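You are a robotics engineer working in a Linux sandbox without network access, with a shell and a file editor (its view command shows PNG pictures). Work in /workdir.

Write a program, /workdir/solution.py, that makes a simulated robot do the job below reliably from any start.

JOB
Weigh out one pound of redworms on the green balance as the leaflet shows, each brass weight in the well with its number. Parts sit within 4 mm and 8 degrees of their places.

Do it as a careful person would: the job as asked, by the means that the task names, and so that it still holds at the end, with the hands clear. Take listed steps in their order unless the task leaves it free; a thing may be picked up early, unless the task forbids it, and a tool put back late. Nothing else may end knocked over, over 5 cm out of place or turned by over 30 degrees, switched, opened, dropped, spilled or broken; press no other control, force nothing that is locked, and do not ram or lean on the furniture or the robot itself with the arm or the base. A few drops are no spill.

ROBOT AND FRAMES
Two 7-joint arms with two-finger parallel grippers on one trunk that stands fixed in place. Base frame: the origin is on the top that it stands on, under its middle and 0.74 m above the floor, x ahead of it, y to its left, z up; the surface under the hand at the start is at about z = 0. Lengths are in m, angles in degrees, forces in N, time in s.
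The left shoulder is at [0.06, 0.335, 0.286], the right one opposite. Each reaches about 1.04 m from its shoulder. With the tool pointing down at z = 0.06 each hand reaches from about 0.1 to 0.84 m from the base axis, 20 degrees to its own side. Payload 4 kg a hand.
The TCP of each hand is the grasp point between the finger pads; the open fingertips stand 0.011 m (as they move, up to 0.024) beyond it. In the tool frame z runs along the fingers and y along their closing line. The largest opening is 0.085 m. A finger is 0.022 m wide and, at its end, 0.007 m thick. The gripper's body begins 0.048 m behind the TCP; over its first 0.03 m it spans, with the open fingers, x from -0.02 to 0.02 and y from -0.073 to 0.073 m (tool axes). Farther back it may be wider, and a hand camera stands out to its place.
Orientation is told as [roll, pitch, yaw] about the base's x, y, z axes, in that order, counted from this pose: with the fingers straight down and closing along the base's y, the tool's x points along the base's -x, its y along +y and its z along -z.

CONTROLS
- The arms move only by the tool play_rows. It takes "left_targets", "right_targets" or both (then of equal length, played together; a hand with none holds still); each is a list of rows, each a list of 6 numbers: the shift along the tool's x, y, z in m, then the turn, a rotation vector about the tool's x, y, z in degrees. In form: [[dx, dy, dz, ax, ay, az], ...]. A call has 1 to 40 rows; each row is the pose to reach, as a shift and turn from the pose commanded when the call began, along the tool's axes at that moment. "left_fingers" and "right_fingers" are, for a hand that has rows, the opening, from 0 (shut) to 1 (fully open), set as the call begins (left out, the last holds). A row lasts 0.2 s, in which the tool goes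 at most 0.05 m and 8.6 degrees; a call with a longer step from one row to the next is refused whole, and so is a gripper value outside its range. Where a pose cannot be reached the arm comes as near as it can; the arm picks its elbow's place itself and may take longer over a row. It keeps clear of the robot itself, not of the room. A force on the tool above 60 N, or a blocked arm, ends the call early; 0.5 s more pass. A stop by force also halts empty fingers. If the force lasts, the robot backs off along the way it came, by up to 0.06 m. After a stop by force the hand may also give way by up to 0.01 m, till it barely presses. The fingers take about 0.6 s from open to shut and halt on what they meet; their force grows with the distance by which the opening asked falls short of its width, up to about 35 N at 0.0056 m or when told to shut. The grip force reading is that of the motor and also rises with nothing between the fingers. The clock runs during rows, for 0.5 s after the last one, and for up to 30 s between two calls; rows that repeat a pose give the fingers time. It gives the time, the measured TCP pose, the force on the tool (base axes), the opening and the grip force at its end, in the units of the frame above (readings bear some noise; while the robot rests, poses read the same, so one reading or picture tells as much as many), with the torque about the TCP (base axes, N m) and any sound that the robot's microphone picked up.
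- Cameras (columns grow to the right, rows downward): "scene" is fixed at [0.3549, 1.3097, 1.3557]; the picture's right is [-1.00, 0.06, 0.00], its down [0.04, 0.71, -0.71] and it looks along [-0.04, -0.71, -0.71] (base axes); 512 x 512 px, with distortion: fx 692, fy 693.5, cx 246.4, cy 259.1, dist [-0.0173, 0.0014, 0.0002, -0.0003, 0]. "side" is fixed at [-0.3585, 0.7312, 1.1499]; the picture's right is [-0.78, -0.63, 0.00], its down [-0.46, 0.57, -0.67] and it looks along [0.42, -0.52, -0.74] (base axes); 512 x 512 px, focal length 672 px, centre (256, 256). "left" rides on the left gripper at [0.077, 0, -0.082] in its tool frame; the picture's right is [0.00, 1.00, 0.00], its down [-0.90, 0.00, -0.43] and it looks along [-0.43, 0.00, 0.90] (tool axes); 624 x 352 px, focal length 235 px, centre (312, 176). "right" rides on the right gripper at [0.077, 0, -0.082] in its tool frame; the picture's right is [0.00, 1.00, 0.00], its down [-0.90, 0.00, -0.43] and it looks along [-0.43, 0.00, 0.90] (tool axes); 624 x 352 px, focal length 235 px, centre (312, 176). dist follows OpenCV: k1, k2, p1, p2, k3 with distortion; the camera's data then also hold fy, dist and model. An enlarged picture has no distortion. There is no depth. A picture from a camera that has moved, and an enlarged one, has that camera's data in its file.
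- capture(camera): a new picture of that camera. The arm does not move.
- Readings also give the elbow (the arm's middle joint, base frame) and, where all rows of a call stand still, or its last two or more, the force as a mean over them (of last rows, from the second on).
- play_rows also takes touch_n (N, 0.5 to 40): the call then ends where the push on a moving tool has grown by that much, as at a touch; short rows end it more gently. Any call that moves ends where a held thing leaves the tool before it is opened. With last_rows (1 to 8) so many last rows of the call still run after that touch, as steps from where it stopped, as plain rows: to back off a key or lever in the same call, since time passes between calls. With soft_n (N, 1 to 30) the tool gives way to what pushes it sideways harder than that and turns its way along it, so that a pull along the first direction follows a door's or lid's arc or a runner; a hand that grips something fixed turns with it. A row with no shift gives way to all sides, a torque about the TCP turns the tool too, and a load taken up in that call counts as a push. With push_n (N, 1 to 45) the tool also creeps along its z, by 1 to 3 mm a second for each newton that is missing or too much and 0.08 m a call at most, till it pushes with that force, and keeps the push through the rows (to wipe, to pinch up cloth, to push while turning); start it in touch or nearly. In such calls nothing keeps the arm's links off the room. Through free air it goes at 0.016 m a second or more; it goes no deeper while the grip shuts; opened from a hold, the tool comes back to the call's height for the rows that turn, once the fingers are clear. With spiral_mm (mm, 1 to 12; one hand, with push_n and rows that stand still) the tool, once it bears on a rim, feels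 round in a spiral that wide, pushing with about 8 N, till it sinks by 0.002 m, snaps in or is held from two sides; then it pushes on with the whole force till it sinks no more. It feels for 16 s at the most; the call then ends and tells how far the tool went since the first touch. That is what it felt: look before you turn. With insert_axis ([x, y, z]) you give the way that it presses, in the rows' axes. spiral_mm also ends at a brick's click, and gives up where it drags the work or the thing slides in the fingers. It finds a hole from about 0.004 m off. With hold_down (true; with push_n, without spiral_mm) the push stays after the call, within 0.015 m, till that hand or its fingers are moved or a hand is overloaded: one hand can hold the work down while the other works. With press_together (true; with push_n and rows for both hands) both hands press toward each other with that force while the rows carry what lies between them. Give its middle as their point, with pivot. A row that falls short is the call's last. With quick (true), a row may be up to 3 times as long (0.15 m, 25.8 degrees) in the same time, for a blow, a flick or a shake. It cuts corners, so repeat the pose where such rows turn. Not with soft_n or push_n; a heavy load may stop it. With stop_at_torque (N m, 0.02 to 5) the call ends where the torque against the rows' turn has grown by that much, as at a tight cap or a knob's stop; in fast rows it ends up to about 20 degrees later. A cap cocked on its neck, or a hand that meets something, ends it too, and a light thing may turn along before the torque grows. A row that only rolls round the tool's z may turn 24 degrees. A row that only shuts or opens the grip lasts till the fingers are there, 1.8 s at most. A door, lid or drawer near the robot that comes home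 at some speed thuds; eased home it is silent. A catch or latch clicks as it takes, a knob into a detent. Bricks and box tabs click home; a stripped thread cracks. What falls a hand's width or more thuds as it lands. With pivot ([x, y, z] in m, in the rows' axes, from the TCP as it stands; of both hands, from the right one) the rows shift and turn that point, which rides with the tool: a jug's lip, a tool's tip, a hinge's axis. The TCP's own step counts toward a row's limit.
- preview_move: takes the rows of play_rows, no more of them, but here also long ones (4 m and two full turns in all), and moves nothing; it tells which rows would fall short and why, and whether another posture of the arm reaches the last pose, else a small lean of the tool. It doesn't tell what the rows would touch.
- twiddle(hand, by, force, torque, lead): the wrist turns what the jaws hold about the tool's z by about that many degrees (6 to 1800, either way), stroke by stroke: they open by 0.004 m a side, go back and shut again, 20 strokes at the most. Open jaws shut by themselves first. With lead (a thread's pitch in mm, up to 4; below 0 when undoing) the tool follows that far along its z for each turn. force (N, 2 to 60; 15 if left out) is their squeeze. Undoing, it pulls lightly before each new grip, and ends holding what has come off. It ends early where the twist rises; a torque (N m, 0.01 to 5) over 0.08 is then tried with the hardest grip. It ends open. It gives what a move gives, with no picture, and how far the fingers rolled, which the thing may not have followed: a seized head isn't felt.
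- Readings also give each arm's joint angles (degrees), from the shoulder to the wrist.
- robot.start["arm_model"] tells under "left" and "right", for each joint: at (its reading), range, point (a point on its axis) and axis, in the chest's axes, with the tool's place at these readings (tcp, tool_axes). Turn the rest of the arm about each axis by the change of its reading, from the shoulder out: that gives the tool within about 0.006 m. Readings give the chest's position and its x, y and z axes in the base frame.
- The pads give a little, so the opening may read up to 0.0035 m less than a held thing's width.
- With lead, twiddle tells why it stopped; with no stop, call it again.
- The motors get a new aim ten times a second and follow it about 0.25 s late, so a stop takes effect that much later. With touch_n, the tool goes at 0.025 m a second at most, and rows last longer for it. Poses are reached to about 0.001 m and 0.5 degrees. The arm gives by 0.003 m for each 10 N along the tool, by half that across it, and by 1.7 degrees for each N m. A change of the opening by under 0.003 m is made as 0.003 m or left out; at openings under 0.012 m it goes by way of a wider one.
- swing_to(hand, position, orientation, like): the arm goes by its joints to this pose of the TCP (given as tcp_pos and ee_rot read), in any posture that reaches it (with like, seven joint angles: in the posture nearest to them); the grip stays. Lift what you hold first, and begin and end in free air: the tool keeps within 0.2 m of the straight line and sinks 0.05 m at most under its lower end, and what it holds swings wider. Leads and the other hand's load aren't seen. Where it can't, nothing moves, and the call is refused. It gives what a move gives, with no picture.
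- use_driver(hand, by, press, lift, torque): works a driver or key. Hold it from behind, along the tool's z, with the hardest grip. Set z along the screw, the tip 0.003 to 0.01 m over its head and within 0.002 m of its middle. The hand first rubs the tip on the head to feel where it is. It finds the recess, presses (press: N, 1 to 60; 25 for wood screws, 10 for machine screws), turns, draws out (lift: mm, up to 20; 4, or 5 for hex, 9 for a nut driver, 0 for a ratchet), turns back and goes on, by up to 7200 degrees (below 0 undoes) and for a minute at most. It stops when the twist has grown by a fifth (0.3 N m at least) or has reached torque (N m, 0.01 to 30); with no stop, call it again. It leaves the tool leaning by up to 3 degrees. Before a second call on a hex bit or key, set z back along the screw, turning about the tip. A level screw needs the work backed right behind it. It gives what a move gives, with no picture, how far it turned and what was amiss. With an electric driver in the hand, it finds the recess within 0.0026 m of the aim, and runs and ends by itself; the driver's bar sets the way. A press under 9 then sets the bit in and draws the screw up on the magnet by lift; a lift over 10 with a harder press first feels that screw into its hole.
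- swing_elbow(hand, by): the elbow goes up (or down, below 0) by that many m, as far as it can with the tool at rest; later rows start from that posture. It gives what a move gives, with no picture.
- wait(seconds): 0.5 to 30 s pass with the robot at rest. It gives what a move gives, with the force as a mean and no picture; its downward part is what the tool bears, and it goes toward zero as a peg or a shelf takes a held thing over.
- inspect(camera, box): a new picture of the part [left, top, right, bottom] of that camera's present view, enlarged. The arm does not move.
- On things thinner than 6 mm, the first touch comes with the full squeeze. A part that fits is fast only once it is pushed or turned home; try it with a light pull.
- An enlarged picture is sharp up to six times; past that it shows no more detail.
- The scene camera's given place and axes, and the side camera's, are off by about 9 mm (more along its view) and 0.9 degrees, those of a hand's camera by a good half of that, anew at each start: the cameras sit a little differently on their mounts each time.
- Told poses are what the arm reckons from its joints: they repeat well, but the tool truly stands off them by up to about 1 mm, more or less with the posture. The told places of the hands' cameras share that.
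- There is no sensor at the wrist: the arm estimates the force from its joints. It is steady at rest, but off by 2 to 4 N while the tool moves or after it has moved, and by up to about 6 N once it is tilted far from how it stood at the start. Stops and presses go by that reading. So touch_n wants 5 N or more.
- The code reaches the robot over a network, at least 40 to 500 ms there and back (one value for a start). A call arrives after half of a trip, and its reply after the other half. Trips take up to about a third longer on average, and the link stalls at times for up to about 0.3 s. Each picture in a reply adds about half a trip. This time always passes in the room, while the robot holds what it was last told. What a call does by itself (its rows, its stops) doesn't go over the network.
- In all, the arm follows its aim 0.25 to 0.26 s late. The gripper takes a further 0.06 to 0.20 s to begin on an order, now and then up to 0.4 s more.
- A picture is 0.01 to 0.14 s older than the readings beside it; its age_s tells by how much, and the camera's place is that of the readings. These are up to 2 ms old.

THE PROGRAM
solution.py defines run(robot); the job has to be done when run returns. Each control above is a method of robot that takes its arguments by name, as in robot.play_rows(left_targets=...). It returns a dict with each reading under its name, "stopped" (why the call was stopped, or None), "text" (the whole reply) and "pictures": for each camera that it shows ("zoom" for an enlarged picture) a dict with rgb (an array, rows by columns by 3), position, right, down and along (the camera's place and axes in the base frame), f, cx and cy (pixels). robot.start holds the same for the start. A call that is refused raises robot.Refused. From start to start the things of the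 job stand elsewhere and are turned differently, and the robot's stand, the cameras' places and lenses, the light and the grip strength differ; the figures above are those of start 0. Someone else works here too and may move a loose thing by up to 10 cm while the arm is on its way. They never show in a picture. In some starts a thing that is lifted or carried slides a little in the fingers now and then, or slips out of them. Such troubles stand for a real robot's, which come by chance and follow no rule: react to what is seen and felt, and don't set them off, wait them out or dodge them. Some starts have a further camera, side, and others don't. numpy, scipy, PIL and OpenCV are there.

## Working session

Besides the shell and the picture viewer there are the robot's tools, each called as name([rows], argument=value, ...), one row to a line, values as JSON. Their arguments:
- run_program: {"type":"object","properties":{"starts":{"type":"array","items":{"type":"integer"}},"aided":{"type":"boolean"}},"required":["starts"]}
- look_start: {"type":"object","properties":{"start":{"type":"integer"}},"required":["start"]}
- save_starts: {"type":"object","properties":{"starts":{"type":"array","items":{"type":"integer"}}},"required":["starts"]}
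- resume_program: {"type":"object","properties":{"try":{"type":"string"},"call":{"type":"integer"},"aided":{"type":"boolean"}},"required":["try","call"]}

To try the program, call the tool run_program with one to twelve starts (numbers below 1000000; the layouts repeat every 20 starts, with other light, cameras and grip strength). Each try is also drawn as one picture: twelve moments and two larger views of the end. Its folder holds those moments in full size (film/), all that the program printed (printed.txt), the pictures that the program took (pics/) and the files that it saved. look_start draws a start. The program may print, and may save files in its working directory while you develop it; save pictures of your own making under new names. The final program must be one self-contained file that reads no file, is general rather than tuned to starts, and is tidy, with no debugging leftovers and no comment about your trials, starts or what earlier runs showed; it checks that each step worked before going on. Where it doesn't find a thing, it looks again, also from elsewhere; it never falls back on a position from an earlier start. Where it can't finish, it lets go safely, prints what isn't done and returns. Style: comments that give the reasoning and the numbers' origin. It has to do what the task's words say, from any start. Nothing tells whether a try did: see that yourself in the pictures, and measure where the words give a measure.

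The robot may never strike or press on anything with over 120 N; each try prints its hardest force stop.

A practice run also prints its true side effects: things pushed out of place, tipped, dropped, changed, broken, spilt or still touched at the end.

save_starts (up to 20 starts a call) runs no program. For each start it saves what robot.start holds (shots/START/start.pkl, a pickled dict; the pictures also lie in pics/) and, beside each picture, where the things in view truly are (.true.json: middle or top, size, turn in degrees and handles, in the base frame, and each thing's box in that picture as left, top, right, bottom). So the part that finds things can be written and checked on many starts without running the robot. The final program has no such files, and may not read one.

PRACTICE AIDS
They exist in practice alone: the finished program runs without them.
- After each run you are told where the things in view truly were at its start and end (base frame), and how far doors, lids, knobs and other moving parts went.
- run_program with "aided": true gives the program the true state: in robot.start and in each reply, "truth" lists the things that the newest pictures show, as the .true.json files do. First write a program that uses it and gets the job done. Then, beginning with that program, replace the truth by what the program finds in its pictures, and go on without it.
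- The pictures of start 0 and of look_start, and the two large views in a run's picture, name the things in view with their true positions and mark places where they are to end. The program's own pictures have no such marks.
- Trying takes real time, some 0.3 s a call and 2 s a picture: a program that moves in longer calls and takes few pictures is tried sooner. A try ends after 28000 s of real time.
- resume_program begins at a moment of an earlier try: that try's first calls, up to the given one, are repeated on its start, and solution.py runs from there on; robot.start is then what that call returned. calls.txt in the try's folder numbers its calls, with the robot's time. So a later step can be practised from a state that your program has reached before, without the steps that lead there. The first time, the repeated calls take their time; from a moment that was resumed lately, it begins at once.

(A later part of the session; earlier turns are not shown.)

```bash
cd /workdir && ls -la . src dev runs 2>/dev/null | head -100 && cat build.sh
```

```text
.:
total 84
drwxr-xr-x  9 agent agent  4096 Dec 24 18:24 .
drwxr-xr-x 22 root  root   4096 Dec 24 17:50 ..
-rwxr-xr-x  1 agent agent   126 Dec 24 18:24 build.sh
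drwxr-xr-x  2 agent agent  4096 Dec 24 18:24 dev
drwxr-xr-x  2 agent agent  4096 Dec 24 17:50 pics
drwxr-xr-x  5 agent agent  4096 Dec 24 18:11 runs
drwxr-xr-x 22 agent agent  4096 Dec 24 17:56 shots
-rw-r--r--  1 agent agent 39650 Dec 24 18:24 solution.py
drwxr-xr-x  2 agent agent  4096 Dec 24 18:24 src
drwxr-xr-x  3 agent agent  4096 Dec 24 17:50 start0
drwxr-xr-x  2 agent agent  4096 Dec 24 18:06 v

dev:
total 48
drwxr-xr-x 2 agent agent 4096 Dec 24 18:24 .
drwxr-xr-x 9 agent agent 4096 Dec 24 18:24 ..
-rw-r--r-- 1 agent agent  706 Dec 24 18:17 cal13.pkl
-rw-r--r-- 1 agent agent 3462 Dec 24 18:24 collect.py
-rw-r--r-- 1 agent agent 1363 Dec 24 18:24 fake.py
-rw-r--r-- 1 agent agent 6304 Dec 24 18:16 fit0.py
-rw-r--r-- 1 agent agent 2601 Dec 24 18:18 fit1.py
-rw-r--r-- 1 agent agent 1614 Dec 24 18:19 fit2.py
-rw-r--r-- 1 agent agent 2740 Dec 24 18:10 k0.py
-rw-r--r-- 1 agent agent  756 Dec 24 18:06 mont.py
-rw-r--r-- 1 agent agent 1002 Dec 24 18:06 ortho.py

runs:
total 20
drwxr-xr-x 5 agent agent 4096 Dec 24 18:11 .
drwxr-xr-x 9 agent agent 4096 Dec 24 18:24 ..
drwxr-xr-x 4 agent agent 4096 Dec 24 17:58 002_start8
drwxr-xr-x 4 agent agent 4096 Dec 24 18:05 003_start13
drwxr-xr-x 4 agent agent 4096 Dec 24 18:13 004_start7

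src:
total 64
drwxr-xr-x 2 agent agent 4096 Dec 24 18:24 .
drwxr-xr-x 9 agent agent 4096 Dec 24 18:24 ..
-rw-r--r-- 1 agent agent  139 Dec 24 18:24 00_head.py
-rw-r--r-- 1 agent agent 3163 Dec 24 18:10 10_geometry.py
-rw-r--r-- 1 agent agent 8327 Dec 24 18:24 20_shapes.py
-rw-r--r-- 1 agent agent  525 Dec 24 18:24 30_camera.py
-rw-r--r-- 1 agent agent 5616 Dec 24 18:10 40_kinematics.py
-rw-r--r-- 1 agent agent 6479 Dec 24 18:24 45_room.py
-rw-r--r-- 1 agent agent 9489 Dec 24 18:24 50_arm.py
-rw-r--r-- 1 agent agent 2450 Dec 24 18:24 55_look.py
#!/bin/bash
# build.sh [extra dev files]: concatenates src into solution.py
cd /workdir; cat src/[0-9]*.py "$@" > solution.py
```

```bash
cd /workdir && for f in src/00_head.py src/10_geometry.py src/20_shapes.py src/30_camera.py; do echo "=== $f"; cat $f; done
```

```text
=== src/00_head.py
from functools import lru_cache
from itertools import product

import cv2
import numpy as np
from scipy.spatial.transform import Rotation

=== src/10_geometry.py
# ----------------------------------------------------------------------------
# Rigid motions and convex solids
# ----------------------------------------------------------------------------
X, Y, Z = np.eye(3)


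def rigid(shift=(0, 0, 0), turn=(0, 0, 0)):
    """Pose from a shift and a rotation vector in radians."""
    pose = np.eye(4)
    pose[:3, :3] = cv2.Rodrigues(np.asarray(turn, float))[0]
    pose[:3, 3] = shift
    return pose


def spin(axis, degrees):
    return rigid(turn=np.asarray(axis) * np.radians(degrees))


def inv(pose):
    back = np.eye(4)
    back[:3, :3] = pose[:3, :3].T
    back[:3, 3] = -pose[:3, :3].T @ pose[:3, 3]
    return back


def carry(pose, points):
    """Points given in a pose's frame, told in the frame that holds the pose."""
    return np.asarray(points) @ pose[:3, :3].T + pose[:3, 3]


def twist(pose):
    """The reverse of rigid(), as one vector of six."""
    return np.r_[pose[:3, 3], Rotation.from_matrix(pose[:3, :3]).as_rotvec()]


def unit(v):
    return v / np.maximum(np.linalg.norm(v, axis=-1, keepdims=True), 1e-12)


def angle(a, b):
    return np.degrees(np.arccos(np.clip(unit(a) @ unit(b), -1, 1)))


def tilt(pose):
    return angle(pose[:3, 2], Z)


def heading(pose):
    return np.degrees(np.arctan2(pose[1, 0], pose[0, 0]))


def aligned(a, b):
    """The least turn that takes direction a to direction b."""
    axis = np.cross(a, b)
    if np.linalg.norm(axis) < 1e-9:
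        axis = np.cross(a, X if abs(a[0]) < 0.9 else Y)
    return spin(unit(axis), angle(a, b))


def turned_about(pose, point, turn):
    return rigid(point) @ turn @ rigid(-np.asarray(point)) @ pose


def blend(a, b, share):
    step = twist(inv(a) @ b) * share
    return a @ rigid(step[:3], step[3:])


# A convex solid is an array of planes (nx, ny, nz, d), inside where all n.p < d.
def box(x, y, z):
    return np.array([[-1, 0, 0, -x[0]], [1, 0, 0, x[1]], [0, -1, 0, -y[0]],
                     [0, 1, 0, y[1]], [0, 0, -1, -z[0]], [0, 0, 1, z[1]]], float)


def cone(z0, r0, z1, r1, x=0.0, y=0.0, sides=20):
    a = np.arange(sides) * 2 * np.pi / sides
    n = unit(np.c_[np.cos(a), np.sin(a), np.full(sides, (r0 - r1) / (z1 - z0))])
    on = np.c_[x + r0 * np.cos(a), y + r0 * np.sin(a), np.full(sides, z0)]
    return np.r_[np.c_[n, (n * on).sum(1)], [[0, 0, -1, -z0], [0, 0, 1, z1]]]


def placed(solid, pose):
    n = solid[:, :3] @ pose[:3, :3].T
    return np.c_[n, solid[:, 3] + n @ pose[:3, 3]]


def distance(solid, points):
    """How far points lie outside a solid. It errs low at corners, the safe side."""
    return (points @ solid[:, :3].T - solid[:, 3]).max(-1)


def hidden(solids, eye, points, slack=0.0005):
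    """Which points the solids, shrunk by slack, hide from the eye."""
    out = np.zeros(len(points), bool)
    for solid in solids:
        room = solid[:, 3] - slack - solid[:, :3] @ eye
        rate = (points - eye) @ solid[:, :3].T
        t = room / np.where(np.abs(rate) < 1e-12, 1e-12, rate)
        enter = np.where(rate < -1e-12, t, 0).max(1)
        leave = np.where(rate < -1e-12, 1, t).min(1)
        out |= np.maximum(enter, 0) < np.minimum(leave, 1)
    return out


=== src/20_shapes.py
# ----------------------------------------------------------------------------
# The things of the job. Each frame has its origin in the middle of the foot,
# z up. Sizes are the parts' own, measured in enlarged pictures.
# ----------------------------------------------------------------------------
def line(a, b, step):
    """Points along an edge, each with its direction: rows of six."""
    a, b = np.array(a, float), np.array(b, float)
    n = max(2, round(np.linalg.norm(b - a) / step))
    return np.c_[a + (np.arange(n)[:, None] + 0.5) / n * (b - a), np.tile(unit(b - a), (n, 1))]


def loop(corners, step):
    return np.concatenate([line(a, b, step) for a, b in zip(corners, np.roll(corners, 1, 0))])


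def oblong(hx, hy, z, step, x=0.0):
    return loop([(x - hx, -hy, z), (x + hx, -hy, z), (x + hx, hy, z), (x - hx, hy, z)], step)


def ring(r, z, step, x=0.0, y=0.0):
    a = np.linspace(0, 2 * np.pi, max(8, round(2 * np.pi * r / step)), endpoint=False)
    return np.c_[x + r * np.cos(a), y + r * np.sin(a), z + 0 * a, -np.sin(a), np.cos(a), 0 * a]


def flanks(eye, z0, r0, z1, r1, step):
    """The two lines along which the eye grazes a cone."""
    r = r0 + (r1 - r0) * (eye[2] - z0) / (z1 - z0)
    half = np.arccos(np.clip(r / max(np.hypot(*eye[:2]), 1e-9), -1, 1))
    return np.concatenate([
        line((r0 * np.cos(a), r0 * np.sin(a), z0), (r1 * np.cos(a), r1 * np.sin(a), z1), step)
        for a in np.arctan2(eye[1], eye[0]) + np.array([-half, half])])


class Shape:
    """solids: what it fills. shell: points on its outside. edges(eye): what a picture shows.

    grips: the round stretches that fingers can take, as (z from, z to, diameter).
    """
    round = False
    grips = ()

    def finish(self, shell):
        self.shell = np.concatenate(shell)[:, :3]
        self.middle = (self.shell.min(0) + self.shell.max(0)) / 2
        self.radius = np.linalg.norm(self.shell - self.middle, axis=1).max()

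    def edges(self, eye):
        return self.creases


class Round(Shape):
    """A solid of revolution: a stack of cones (z0, r0, z1, r1)."""
    round = True

    def __init__(self, name, colour, stack, rings, grips, step):
        self.name, self.colour, self.stack, self.grips, self.step = name, colour, stack, grips, step
        self.solids = [cone(*part, sides=24) for part in stack]
        self.creases = np.concatenate([ring(r, z, step) for z, r in rings])
        self.finish([ring(r0 + (r1 - r0) * t, z0 + (z1 - z0) * t, r0 / 2)
                     for z0, r0, z1, r1 in stack for t in (0, 0.5, 1)])

    def edges(self, eye):
        return np.concatenate([self.creases] + [flanks(eye, *part, self.step) for part in self.stack])


def weight(ounces, r, h):
    """A body of radius r and height h under the neck and knob that all weights share."""
    neck, knob, top = 0.005, 0.0079, h + 0.0178
    stack = [(0, r, h, r), (h, r, h + 0.003, neck), (h + 0.003, neck, top - 0.009, neck),
             (top - 0.009, knob, top - 0.0007, knob)]
    rings = [(0, r), (h, r), (top - 0.009, knob), (top - 0.0005, knob - 0.0003)]
    return Round(f"{ounces} oz weight", "brass", stack, rings,
                 [(0, h, 2 * r), (top - 0.009, top, 2 * knob)], 0.001)


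EIGHT, FOUR, TWO = weight(8, 0.0174, 0.0245), weight(4, 0.0138, 0.0182), weight(2, 0.0108, 0.0123)
WEIGHTS = (EIGHT, FOUR, TWO)
CUP = Round("cup of redworms", "red", [(0, 0.024, 0.064, 0.028)], [(0, 0.024), (0.064, 0.028)],
            [(0.015, 0.064, 0.056)], 0.002)


class Tray(Shape):
    """A square slab with four wells, a post to lift it by and a foot that fits its pan."""
    HALF, UNDER, FLOOR, TOP, PITCH = 0.064, 0.012, 0.016, 0.0235, 0.032
    POST = (TOP, 0.007, 0.062, 0.007)
    grips = [(TOP, 0.062, 0.014)]

    def __init__(self, name, colour, foot, wells):
        self.name, self.colour = name, colour
        self.wells = [(i * self.PITCH, j * self.PITCH, r) for i, j, r in wells]
        side = (-self.HALF, self.HALF)
        self.solids = [box(side, side, (self.UNDER, self.TOP)), cone(*self.POST),
                       box((-foot[0], foot[0]), (-foot[1], foot[1]), (0, self.UNDER))]
        self.creases = np.concatenate(
            [oblong(self.HALF, self.HALF, self.TOP, 0.003), oblong(self.HALF, self.HALF, self.UNDER, 0.006),
             ring(0.0067, 0.0615, 0.003)] + [ring(r, self.TOP, 0.003, x, y) for x, y, r in self.wells])
        self.finish([oblong(self.HALF, self.HALF, z, 0.012) for z in (self.UNDER, self.TOP)]
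                    + [oblong(*foot, 0, 0.015), ring(0.007, 0.062, 0.01)])

    def edges(self, eye):
        return np.concatenate([self.creases, flanks(eye, *self.POST, 0.004)])


# Seen from the dial's face, as in the leaflet: 8 oz back left, 4 oz back right, 2 oz in front.
PLATE = Tray("black weight plate", "black", (0.054, 0.042),
             [(-1, 1, 0.01875), (1, 1, 0.01525), (-1, -1, 0.0123), (1, -1, 0.0123)])
HOLDER = Tray("white cup holder", "white", (0.048, 0.048),
              [(-1, 1, 0.0257), (1, 1, 0.0257), (-1, -1, 0.0257), (1, -1, 0.0257)])


class Balance(Shape):
    """x runs from the left pan to the right one; the dial faces -y. lean is the right pan's rise."""
    name, colour = "green balance", "green"
    ARM, FLOOR, RIM, UNDER, WALL = 0.085, 0.073, 0.082, 0.069, 0.003
    TRAVEL = 0.003  # the beam stops at 2 degrees
    PANS = {-1: (0.0555, 0.0435), 1: (0.0495, 0.0495)}  # inner half sizes

    def __init__(self, lean=0.0):
        self.lean = lean
        self.solids = [box((-0.135, 0.135), (-0.052, 0.052), (0, 0.013)),
                       box((-0.11, 0.11), (-0.028, 0.028), (0.013, 0.035)),
                       box((-0.02, 0.02), (-0.028, 0.028), (0.035, 0.058)),
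                       box((-0.005, 0.005), (0.005, 0.015), (0.058, 0.107)),
                       box((-0.017, 0.017), (0.009, 0.013), (0.107, 0.138))]
        creases = [oblong(0.135, 0.052, 0.013, 0.008), oblong(0.135, 0.052, 0, 0.008),
                   loop([(-0.017, 0.011, 0.107), (0.017, 0.011, 0.107),
                         (0.017, 0.011, 0.138), (-0.017, 0.011, 0.138)], 0.004)]
        for side, (ix, iy) in self.PANS.items():
            x, up, ox, oy = side * self.ARM, side * lean, ix + self.WALL, iy + self.WALL
            tall = (self.UNDER + up, self.RIM + up)
            self.solids += [box((x - ox, x + ox), (-oy, oy), (tall[0], self.FLOOR + up))]
            self.solids += [box((x - ox, x + ox), y, tall) for y in ((-oy, -iy), (iy, oy))]
            self.solids += [box(s, (-oy, oy), tall) for s in ((x - ox, x - ix), (x + ix, x + ox))]
            creases += [oblong(ix, iy, self.RIM + up, 0.005, x), oblong(ix, iy, self.FLOOR + up, 0.005, x),
                        oblong(ox, oy, self.RIM + up, 0.005, x), oblong(ox, oy, self.UNDER + up, 0.005, x)]
        self.creases = np.concatenate(creases)
        self.finish([self.creases[::5]])


class Board(Shape):
    name, colour = "board", "wood"
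    HALF, THICK = (0.17, 0.1425), 0.009

    def __init__(self):
        hx, hy = self.HALF
        self.solids = [box((-hx, hx), (-hy, hy), (0, self.THICK))]
        self.creases = oblong(hx, hy, self.THICK, 0.008)
        self.finish([self.creases[::4]])


class Leaflet(Shape):
    """A card that leans back on its stand. Its frame lies as the base's; it faces -x."""
    name, colour = "leaflet", "white"
    FOOT, HEAD, HALF = np.array([-0.0965, 0, 0]), np.array([0.055, 0, 0.265]), 0.21

    def __init__(self):
        face = np.cross(self.HEAD - self.FOOT, Y)
        self.solids = [np.r_[box((-0.0965, 0.0965), (-self.HALF, self.HALF), (0, 0.265)),
                             [np.r_[unit(face), unit(face) @ self.FOOT]]]]
        wide = self.HALF * Y
        self.creases = loop([self.FOOT - wide, self.FOOT + wide, self.HEAD + wide, self.HEAD - wide], 0.008)
        self.finish([self.creases[::4], oblong(0.0965, self.HALF, 0, 0.05)])


BOARD, LEAFLET = Board(), Leaflet()


class Thing:
    """A shape at a pose in the base frame."""

    def __init__(self, shape, pose):
        self.shape, self.pose = shape, pose

    @property
    def middle(self):
        return carry(self.pose, self.shape.middle)

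    @property
    def shell(self):
        return carry(self.pose, self.shape.shell)

    @property
    def solids(self):
        return [placed(solid, self.pose) for solid in self.shape.solids]


=== src/30_camera.py
# ----------------------------------------------------------------------------
# Pictures
# ----------------------------------------------------------------------------
def camera_pose(picture):
    pose = rigid(picture["position"])
    pose[:3, :3] = Rotation.from_matrix(np.c_[picture["right"], picture["down"], picture["along"]]).as_matrix()
    return pose


# A hand camera's nominal place in the tool frame: it leans 25.5 degrees toward the fingers.
MOUNT = rigid((0.0767, 0, -0.0815)) @ spin(Y, -25.5) @ spin(Z, 90)
```

```bash
cd /workdir && for f in src/40_kinematics.py src/45_room.py src/50_arm.py src/55_look.py; do echo "=== $f"; cat $f; done
```

```text
=== src/40_kinematics.py
# ----------------------------------------------------------------------------
# Kinematics, from robot.start["arm_model"]
# ----------------------------------------------------------------------------
HANDS = ("left", "right")
# The tool's axes at orientation [0, 0, 0]: fingers down, closing along y.
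FINGERS_DOWN = np.diag([-1.0, 1.0, -1.0, 1.0])


def tool_pose(reply, hand):
    pose = np.eye(4)
    pose[:3, :3] = Rotation.from_euler("xyz", reply[hand + "_ee_rot"], degrees=True).as_matrix()
    pose[:3, 3] = reply[hand + "_tcp_pos"]
    return pose @ FINGERS_DOWN


def turns(axis, radians):
    """Rotation matrices about one axis for an array of angles."""
    k = np.cross(np.eye(3), axis)
    radians = radians[:, None, None]
    return np.eye(3) + np.sin(radians) * k + (1 - np.cos(radians)) * (k @ k)


class Chain:
    """One arm. Postures are rows of seven angles in degrees."""

    def __init__(self, start, hand):
        model = start["arm_model"][hand]
        chest = rigid(start["chest position"])
        chest[:3, :3] = np.array(start["chest axes"]).T
        self.at = np.array(model["at"])
        self.range = np.array(model["range"])
        self.points = carry(chest, model["point"])
        self.axes = unit(np.array(model["axis"]) @ chest[:3, :3].T)
        self.tool = rigid(carry(chest, model["tcp"]))
        self.tool[:3, :3] = Rotation.from_matrix(
            chest[:3, :3] @ np.array(model["tool_axes"]).T).as_matrix()
        # With all joints at zero the arm stands straight up, its axes along
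        # z, y, z, y, z, y, z: that gives the lengths and signs for solve().
        tool, points, axes = (a[0] for a in self.forward(np.zeros((1, 7))))
        self.signs = np.sign(axes.sum(1))
        self.straight = tool[:3, :3]
        self.shoulder = np.r_[points[0, :2], points[1, 2]]
        self.upper, self.fore = points[3, 2] - points[1, 2], points[5, 2] - points[3, 2]
        self.hand = tool[2, 3] - points[5, 2]

    def forward(self, q):
        """For each posture: the tool's pose, and each joint's point and axis."""
        n = len(q)
        r, p = np.tile(np.eye(3), (n, 1, 1)), np.zeros((n, 3))
        points, axes = np.empty((n, 7, 3)), np.empty((n, 7, 3))
        for j in range(7):
            points[:, j], axes[:, j] = r @ self.points[j] + p, r @ self.axes[j]
            r = r @ turns(self.axes[j], np.radians(q[:, j] - self.at[j]))
            p = points[:, j] - r @ self.points[j]
        tool = np.tile(np.eye(4), (n, 1, 1))
        tool[:, :3, :3], tool[:, :3, 3] = r @ self.tool[:3, :3], r @ self.tool[:3, 3] + p
        return tool, points, axes

    def pose(self, q):
        return self.forward(np.array([q], float))[0][0]

    def follow(self, q, poses, steps=4):
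        """The postures nearest to q that reach the poses, and which of them do."""
        q = np.array(q, float)
        for step in range(steps + 1):
            tool, points, axes = self.forward(q)
            off = poses[:, :3, :3] @ tool[:, :3, :3].transpose(0, 2, 1)
            miss = np.c_[poses[:, :3, 3] - tool[:, :3, 3],
                         0.3 * Rotation.from_matrix(off).as_rotvec()]
            if step == steps:
                return q, np.linalg.norm(miss, axis=1) < 0.001
            jac = np.concatenate([np.cross(axes, tool[:, None, :3, 3] - points), 0.3 * axes], 2)
            gram = jac.transpose(0, 2, 1) @ jac + 1e-5 * np.eye(6)
            q += np.degrees(np.clip(jac @ np.linalg.solve(gram, miss[..., None]), -0.3, 0.3)[..., 0])

    def slack(self, q):
        """Degrees left to the nearest joint limit."""
        return np.minimum(q - self.range[:, 0], self.range[:, 1] - q).min(-1)

    def solve(self, poses, swivels=(0, -25, 25, -50, 50)):
        """Postures for the poses, and the index of the pose that each one reaches.

        The third joint is set to each swivel (0 keeps the elbow up); shoulder,
        elbow and wrist then follow as for ball joints, and follow() takes up
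        the centimetre by which the real links are set off sideways.
        """
        index = np.repeat(np.arange(len(poses)), len(swivels))
        poses = poses[index]
        t3 = np.radians(np.tile(swivels, len(poses) // len(swivels)))
        w = poses[:, :3, 3] - self.hand * poses[:, :3, 2] - self.shoulder
        cos4 = ((w ** 2).sum(1) - self.upper ** 2 - self.fore ** 2) / (2 * self.upper * self.fore)
        t4 = np.arccos(np.clip(cos4, -1, 1))
        bent = self.fore * np.sin(t4)
        out = np.sqrt(np.maximum((w[:, :2] ** 2).sum(1) - (bent * np.sin(t3)) ** 2, 0))
        t1 = np.arctan2(w[:, 1], w[:, 0]) - np.arctan2(bent * np.sin(t3), out)
        t2 = np.arctan2(out, w[:, 2]) - np.arctan2(bent * np.cos(t3), self.upper + self.fore * np.cos(t4))
        arm = turns(Z, t1) @ turns(Y, t2) @ turns(Z, t3) @ turns(Y, t4)
        m = arm.transpose(0, 2, 1) @ poses[:, :3, :3] @ self.straight.T
        # Of the wrist's two solutions, the one that stays clear of the fifth joint's limits.
        side = np.where(m[:, 0, 2] > -0.7 * np.hypot(m[:, 0, 2], m[:, 1, 2]), 1, -1)
        t5 = np.arctan2(side * m[:, 1, 2], side * m[:, 0, 2])
        t6 = side * np.arccos(np.clip(m[:, 2, 2], -1, 1))
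        t7 = np.arctan2(side * m[:, 2, 1], -side * m[:, 2, 0])
        q = (np.degrees(np.c_[t1, t2, t3, t4, t5, t6, t7]) * self.signs + 180) % 360 - 180
        near = (np.abs(cos4) < 1) & (self.slack(q) > -5)
        if not near.any():
            return np.zeros((0, 7)), np.zeros(0, int)
        q, reached = self.follow(q[near], poses[near], 3)
        good = reached & (self.slack(q) > 0)
        return q[good], index[near][good]


=== src/45_room.py
# ----------------------------------------------------------------------------
# Clearance: the arm and hand as balls, everything else as convex solids
# ----------------------------------------------------------------------------
FULL_OPENING = 0.085
PAD_HALF, PAD_LENGTH, PAD_THICK = 0.011, 0.0375, 0.0075
AMPLE = 0.03  # more clearance than this counts for no more


def fingertip(width):
    """How far the tips stand beyond the TCP: they ride on links 57.5 mm long."""
    return np.sqrt(0.0575 ** 2 - (width / 2 - 0.0057) ** 2) - 0.033


def knuckles(width):
    """(y, z) of a finger's inner and outer pin, and of the pins that their links hang from."""
    a, tip = width / 2, fingertip(width)
    return np.array([[a + 0.008, tip - 0.0445], [a + 0.026, tip - 0.051],
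                     [0.013, -0.0775], [0.062, -0.062 - 0.3 * width]])


@lru_cache(maxsize=None)
def hand_balls(width, pads=True):
    """Rows of (x, y, z, radius) in the tool frame that cover the hand at this opening."""
    a, tip = width / 2, fingertip(width)
    inner, outer, inner_top, outer_top = knuckles(width)
    r = PAD_THICK / 2
    finger = [(x, a + 0.0105, tip - 0.011 - 0.006 * k, 0.0035) for x in (-0.004, 0.004) for k in range(6)]
    if pads:
        finger += [(x, a + r, tip - r - 0.005 * k, r)
                   for x in np.linspace(r - PAD_HALF, PAD_HALF - r, 4) for k in range(7)]
    finger += [(x, *p, 0.007) for x in (-0.008, 0.008) for p in np.linspace(inner, outer, 3)]
    finger += [(x, *p, 0.007) for x in (-0.013, 0.013) for p in np.linspace(inner, inner_top, 6)[1:]]
    finger += [(x, *p, 0.009) for x in (-0.011, 0.011) for p in np.linspace(outer, outer_top, 4)[1:]]
    finger += [(0, 0.01, -0.063, 0.016), (0, 0.028, -0.085, 0.018), (0.052, 0.03, -0.15, 0.028)]
    # The body, the camera with its bracket, and the small box opposite.
    body = [(0, 0, z, 0.048) for z in (-0.138, -0.175, -0.215, -0.255)]
    body += [(0.082, 0, -0.099, 0.026), (0.05, 0, -0.115, 0.018), (0.052, 0, -0.15, 0.028),
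             (-0.04, 0, -0.094, 0.023)]
    finger = np.array(finger)
    return np.r_[finger, finger * [1, -1, 1, 1], body]


def finger_solids(width):
    """What of the fingers stands in their own camera's view, in the tool frame."""
    a, tip = width / 2, fingertip(width)
    spans = [(PAD_HALF, a, a + PAD_THICK, tip - PAD_LENGTH, tip),
             (0.008, a + PAD_THICK, a + 0.014, tip - 0.04, tip - 0.006),
             (0.016, a + 0.001, a + 0.034, -0.06, tip - 0.037), (0.02, 0, 0.073, -0.09, -0.046)]
    return [box((-hx, hx), sorted((s * y0, s * y1)), (z0, z1))
            for hx, y0, y1, z0, z1 in spans for s in (-1, 1)]


def link_balls(points):
    """Balls along the upper arm and forearm, for each posture's joint points."""
    shoulder, elbow, wrist = points[:, 1, None], points[:, 3, None], points[:, 5, None]
    t = np.linspace(0.2, 1, 5)[None, :, None]
    centres = np.concatenate([shoulder + t * (elbow - shoulder), elbow + t * (wrist - elbow)], 1)
    return centres, np.array([0.06, 0.055, 0.055, 0.06, 0.075, 0.06, 0.05, 0.05, 0.055, 0.065])


def spread(poses, balls):
    """The balls' centres at each of the poses."""
    return balls[:, :3] @ poses[:, :3, :3].transpose(0, 2, 1) + poses[:, None, :3, 3]


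class Room:
    """All that the arms must not run into."""
    # The bench is 1.4 m wide and stands in a corner, under a shelf, with the leaflet at its
    # back, in the middle. These bounds are counted from the leaflet, with 2 cm to spare.
    RIGHT_WALL, LEFT_END, BACK_WALL, SHELF_FRONT, SHELF_UNDER = -0.68, 0.68, 0.09, -0.16, 0.68
    COLUMN, SELF_MARGIN = 0.046, 0.010  # an arm's foot, and how far the robot keeps off itself

    def __init__(self, shoulders):
        self.things = []
        self.columns = [cone(0, self.COLUMN, s[2], self.COLUMN, s[0], s[1]) for s in shoulders]
        self.shoulders = np.array(shoulders)
        # The camera mast between the arms: foot, clamp, and a pole that leans back.
        pole = placed(cone(0, 0.025, 0.9, 0.025, sides=8), rigid(0.1 * Z) @ spin(Y, -14))
        self.mast = [cone(0, 0.048, 0.08, 0.048), box((-0.12, 0.078), (-0.032, 0.032), (0.06, 0.115)), pole]
        self.set_bounds(None)

    def set_bounds(self, leaflet):
        """Until the leaflet is seen, only the space close in front of the arms counts as free."""
        if leaflet is None:
            self.x_max, self.y_min, self.y_max, shelf = 0.7, -0.46, 0.75, 0.46
            unseen = [placed(LEAFLET.solids[0], rigid((0.61, y, 0))) for y in (-0.2, 0.1, 0.4)]
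        else:
            x, y = leaflet.pose[:2, 3]
            self.x_max, shelf = x + self.BACK_WALL, x + self.SHELF_FRONT
            self.y_min, self.y_max, unseen = y + self.RIGHT_WALL, y + self.LEFT_END, []
        far = (-2, 2)
        self.walls = unseen + [box((self.x_max, 2), far, far), box(far, (-2, self.y_min), far),
                               box(far, (self.y_max, 2), (-2, 0.3)), box((shelf, 2), far, (self.SHELF_UNDER, 2))]

    def gap(self, centres, radii, skip=(), columns=True):
        """The least clearance of each row of balls."""
        gaps = np.minimum(centres[..., 2] - radii, AMPLE)
        # Each row's bounding ball spares the test against what is far off.
        middles = centres.mean(1)
        reach = (np.linalg.norm(centres - middles[:, None], axis=2) + radii).max(1) + AMPLE
        solids = [(solid, 0) for solid in self.walls + self.mast]
        solids += [(solid, self.SELF_MARGIN) for solid in self.columns if columns]
        for solid, margin in solids:
            rows = np.flatnonzero(distance(solid, middles) < reach + margin)
            gaps[rows] = np.minimum(gaps[rows], distance(solid, centres[rows]) - radii - margin)
        for thing in self.things:
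            if thing in skip:
                continue
            rows = np.flatnonzero(np.linalg.norm(middles - thing.middle, axis=1) < reach + thing.shape.radius)
            i, j = np.nonzero(np.linalg.norm(centres[rows] - thing.middle, axis=2)
                              < thing.shape.radius + radii + AMPLE)
            i = rows[i]
            for solid in thing.solids if len(i) else ():
                gaps[i, j] = np.minimum(gaps[i, j], distance(solid, centres[i, j]) - radii[j])
        return gaps.min(1)

    def blockers(self, skip=()):
        """The solids that can hide a thing from a camera."""
        return self.columns + self.mast + [s for t in self.things if t not in skip for s in t.solids]


=== src/50_arm.py
# ----------------------------------------------------------------------------
# An arm: its state, its clearance and its moves
# ----------------------------------------------------------------------------
class Setback(Exception):
    """A move or step did not go as planned; the caller looks again and decides."""


class Arm:
    TRANSIT = 0.02  # clearance asked of a swing, whose way is known less well than that of rows

    def __init__(self, robot, name, chain, room):
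        self.robot, self.name, self.chain, self.room = robot, name, chain, room
        self.other = None
        self.held, self.grip = None, None  # the thing in the fingers, and its pose in the tool frame
        self.read(robot.start)

    def read(self, reply, aim=None):
        """Readings bear noise of about 0.4 mm, so a pose that was reached is kept as it was asked."""
        self.q = np.array(reply[self.name + "_joint angles"])
        self.width = reply[self.name + "_width"]
        self.force = np.array(reply[self.name + "_contact_force"])
        self.pose = tool_pose(reply, self.name)
        miss = twist(inv(aim) @ self.pose) if aim is not None else np.ones(6)
        reached = not reply["stopped"] and np.linalg.norm(miss[:3]) < 0.004 and np.linalg.norm(miss[3:]) < 0.03
        if reached:
            self.pose = aim
        if self.held:
            self.held.pose = self.pose @ self.grip
        return reached

    # -- clearance ------------------------------------------------------------
    def balls(self, width=None, load=True):
        balls = hand_balls(round(self.width if width is None else width, 3))
        if self.held and load:
            balls = np.r_[balls, np.c_[carry(self.grip, self.held.shape.shell), np.zeros(len(self.held.shape.shell))]]
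        return balls

    def hand_gap(self, poses, balls, skip=()):
        return self.room.gap(spread(poses, balls), balls[:, 3], [self.held, *skip])

    def body(self, q, balls):
        """Centres and radii of the large balls of hand and arm."""
        tool, points, _ = self.chain.forward(q)
        links, radii = link_balls(points)
        large = np.r_[balls[balls[:, 3] > 0.02], [[0, 0, -0.035, 0.08]]]
        return np.concatenate([links, spread(tool, large)], 1), np.r_[radii, large[:, 3]]

    def arm_gap(self, q, balls, other=None):
        """Clearance of the links from the room, and of links and hand from the rest of the robot."""
        mine, radii = self.body(q, balls)
        gap = self.room.gap(mine[:, :10], radii[:10], [self.held], columns=False)
        theirs, their_radii = self.other.body((self.other.q if other is None else other)[None], self.other.balls())
        theirs = np.r_[theirs[0], self.other.chain.shoulder - [0 * Z, 0.1 * Z, 0.2 * Z]]
        their_radii = np.r_[their_radii, 0.07, 0.05, 0.05]
        apart = np.linalg.norm(mine[:, :, None] - theirs, axis=3) - radii[:, None] - their_radii
        own = np.concatenate([np.tile(self.chain.shoulder, (len(q), 1, 1)), mine[:, :3]], 1)
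        folded = np.linalg.norm(mine[:, 9:, None] - own[:, None], axis=3) - radii[9:, None] - 0.06
        return np.minimum(gap, np.minimum(apart.min((1, 2)), folded.min((1, 2))) - Room.SELF_MARGIN)

    def gap(self, q):
        balls = self.balls()
        return np.minimum(self.hand_gap(self.chain.forward(q)[0], balls), self.arm_gap(q, balls))

    def effort(self, q, start=None):
        """A cost for reaching postures: travel, a swivelled elbow, a straight wrist, near limits."""
        travel = np.abs(q - (self.q if start is None else start)) @ [1, 1, 0.7, 0.7, 0.5, 0.5, 0.4]
        return (travel / 400 + np.abs(q[:, 2]) / 150 + np.maximum(25 - np.abs(q[:, 5]), 0) / 25
                + np.maximum(12 - self.chain.slack(q), 0) / 12)

    # -- ways through free air ------------------------------------------------
    def clear_between(self, a, b, need):
        q = np.linspace(a, b, 2 + int(np.abs(b - a).max() / 1.5))
        return self.gap(q[::6]).min() >= need and self.gap(q).min() >= need

    def raised(self, q, height):
        """The postures that lift the tool from q, leaning it upright on the way if need be."""
        pose = self.chain.pose(q)
        outward = unit((pose[:3, 3] - self.chain.shoulder) * [1, 1, 0])
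        for away in (0, 0.5, 1):
            up, reached = self.chain.follow([q], (rigid(height * (Z + away * outward)) @ pose)[None], 6)
            if reached[0] and self.chain.slack(up)[0] > 1:
                return up[0]
        return q

    def route(self, goal):
        """Postures to swing through to the goal: straight if free, else over the top, else round."""
        start = self.q
        ends = self.gap(np.array([start, goal]))
        needs = np.minimum(ends, self.TRANSIT) - 0.001
        for h0, h1 in ((0, 0), (0.05, 0), (0, 0.05), (0.06, 0.06), (0.12, 0.04), (0.04, 0.12),
                       (0.12, 0.12), (0.2, 0.1), (0.1, 0.2), (0.2, 0.2)):
            a = self.raised(start, h0) if h0 else start
            b = self.raised(goal, h1) if h1 else goal
            if (self.clear_between(a, b, self.TRANSIT - 0.001) and self.clear_between(start, a, needs[0])
                    and self.clear_between(b, goal, needs[1])):
                return [a, b, goal]
        return self.detour(start, goal, needs)

    def detour(self, start, goal, needs):
        """Grows a tree of free swings from each end, through random postures, until they meet."""
        rng = np.random.default_rng(0)
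        trees = [[[start]], [[goal]]]
        low, high = np.minimum(start, goal) - 35, np.maximum(start, goal) + 35
        for turn in range(400):
            side = turn % 2
            aim = np.clip(rng.uniform(low, high), *(self.chain.range + [3, -3]).T)
            way = min(trees[side], key=lambda w: np.abs(w[-1] - aim).sum())
            aim = way[-1] + (aim - way[-1]) * rng.uniform(0.15, 0.7)
            if self.gap(aim[None])[0] < self.TRANSIT or not self.clear_between(way[-1], aim, needs[side]):
                continue
            trees[side].append(way + [aim])
            back = min(trees[1 - side], key=lambda w: np.abs(w[-1] - aim).sum())
            if self.clear_between(aim, back[-1], needs[1 - side]):
                way = way + [aim] + back[::-1]
                return (way[::-1] if side else way)[1:]
        raise Setback(f"no free way for the {self.name} arm")

    def go(self, goal, pose=None):
        """Swings to a posture; pose is the exact one that it stands for."""
        way = self.route(goal)
        for i, q in enumerate(way):
            # Swings of at most 70 degrees stay near the straight line, as swing_to demands.
            # The last joint only spins the tool.
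            span = np.abs(q - self.q) * [1, 1, 1, 1, 1, 1, 0.4]
            last = i == len(way) - 1
            if not last and (np.abs(q - self.q).max() < 1 or np.array_equal(q, goal)):
                continue
            stops = np.linspace(self.q, q, 2 + int(span.max() / 70))[1:]
            for k, stop in enumerate(stops):
                exact = last and pose is not None and k == len(stops) - 1
                self.swing(stop, pose if exact else self.chain.pose(stop))

    def swing(self, q, pose):
        turn = Rotation.from_matrix((pose @ FINGERS_DOWN)[:3, :3]).as_euler("xyz", degrees=True)
        try:
            reply = self.robot.swing_to(hand=self.name, position=pose[:3, 3].tolist(),
                                        orientation=turn.tolist(), like=q.tolist())
        except self.robot.Refused:
            between = np.linspace(self.q, q, 3 + int(np.abs(q - self.q).max() / 10))[1:-1]
            if not self.move([*self.chain.forward(between)[0], pose], step=0.03):
                raise Setback(f"the {self.name} arm could not swing there")
            return
        if not self.read(reply, pose):
            raise Setback(f"the {self.name} arm stopped on its way: {reply['stopped']}")

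    # -- straight moves -------------------------------------------------------
    def rows(self, poses, step):
        rows, at = [], self.pose
        for pose in poses:
            change = twist(inv(at) @ pose)
            n = int(max(np.linalg.norm(change[:3]) / step, np.degrees(np.linalg.norm(change[3:])) / 6)) + 1
            rows += [twist(inv(self.pose) @ blend(at, pose, k / n)) for k in range(1, n + 1)]
            at = pose
        return [[*row[:3].tolist(), *np.degrees(row[3:]).tolist()] for row in rows]

    def can_move(self, poses):
        reply = self.robot.preview_move(**{self.name + "_targets": self.rows(poses, 0.01)[:40]})
        return "fall short" not in reply["text"]

    def move(self, poses, step=0.012, **options):
        """Straight lines through the poses, step metres a row. Tells whether it got there."""
        rows = self.rows(poses, step)
        if len(rows) > 40:
            half = len(poses) // 2
            first = poses[:half] if half else [blend(self.pose, poses[0], 0.5)]
            return self.move(first, step, **options) and self.move(poses[half:], step, **options)
        return self.read(self.robot.play_rows(**{self.name + "_targets": rows}, **options), poses[-1])

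    def set_fingers(self, width):
        """Five rows at rest give the fingers their 0.6 s and the delay before they begin."""
        reply = self.robot.play_rows(**{self.name + "_targets": [[0] * 6] * 5,
                                        self.name + "_fingers": float(np.clip(width / FULL_OPENING, 0, 1))})
        self.read(reply, self.pose)


=== src/55_look.py
# ----------------------------------------------------------------------------
# Where to look from
# ----------------------------------------------------------------------------
def viewpoints(arm, thing, ranges, slant, unlike=(), spots=((0, -0.1),)):
    """Postures from which the arm's camera sees the thing well, the best first.

    slant: the wanted angle of the line of sight from the vertical. unlike: camera poses to
    differ from. spots: where in the picture the thing may lie, as tangents from its centre.
    """
    poses, cost = [], []
    for yaw, pitch, roll in product(range(0, 360, 15), (-30, -15, 0, 15, 30), (-25, 0, 25)):
        tool = spin(Z, yaw) @ spin(Y, pitch) @ spin(X, roll) @ FINGERS_DOWN
        camera = tool @ MOUNT
        alike = sum(max(0, 1 - np.linalg.norm(twist(inv(c) @ camera)[3:]) / 1.6) for c in unlike)
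        for spot in spots:
            sight = camera[:3, :3] @ unit(np.r_[spot, 1])
            off = abs(angle(sight, -Z) - slant)
            same = sum(max(0, 1 - angle(sight, thing.middle - c[:3, 3]) / 50) for c in unlike)
            for k, reach in enumerate(ranges if off < 25 else ()):
                poses.append(rigid(thing.middle - reach * sight - camera[:3, 3]) @ tool)
                cost.append(off / 25 + 0.2 * k + abs(roll) / 100 + abs(pitch) / 150 + 1.5 * (same + alike))
    poses, cost = np.array(poses), np.array(cost)
    q, index = arm.chain.solve(poses, (0, -30, 30))
    cost = cost[index] + arm.effort(q)
    blockers = arm.room.blockers([thing, arm.held])
    own = finger_solids(arm.width) + ([placed(s, arm.grip) for s in arm.held.shape.solids] if arm.held else [])
    shell = thing.shell[::max(1, len(thing.shape.shell) // 40)]
    shell = shell + 0.003 * Z  # a little up, off whatever it stands on
    found = []
    for batch in np.array_split(np.argsort(cost), len(cost) // 40 + 1):
        if len(batch) == 0 or (found and cost[batch[0]] > min(c for c, _ in found)):
            break
        for i in batch[arm.gap(q[batch]) >= Arm.TRANSIT]:
            tool = poses[index[i]]
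            eye = (tool @ MOUNT)[:3, 3]
            lost = hidden(blockers, eye, shell) | hidden(own, MOUNT[:3, 3], carry(inv(tool), shell), -0.003)
            seen = carry(inv(tool @ MOUNT), shell)
            lost |= (np.abs(seen[:, :2]) > seen[:, 2:] * [1.25, 0.7]).any(1)
            found.append((cost[i] + 5 * lost.mean(), i))
    return [q[i] for _, i in sorted(found)[:4]]
```

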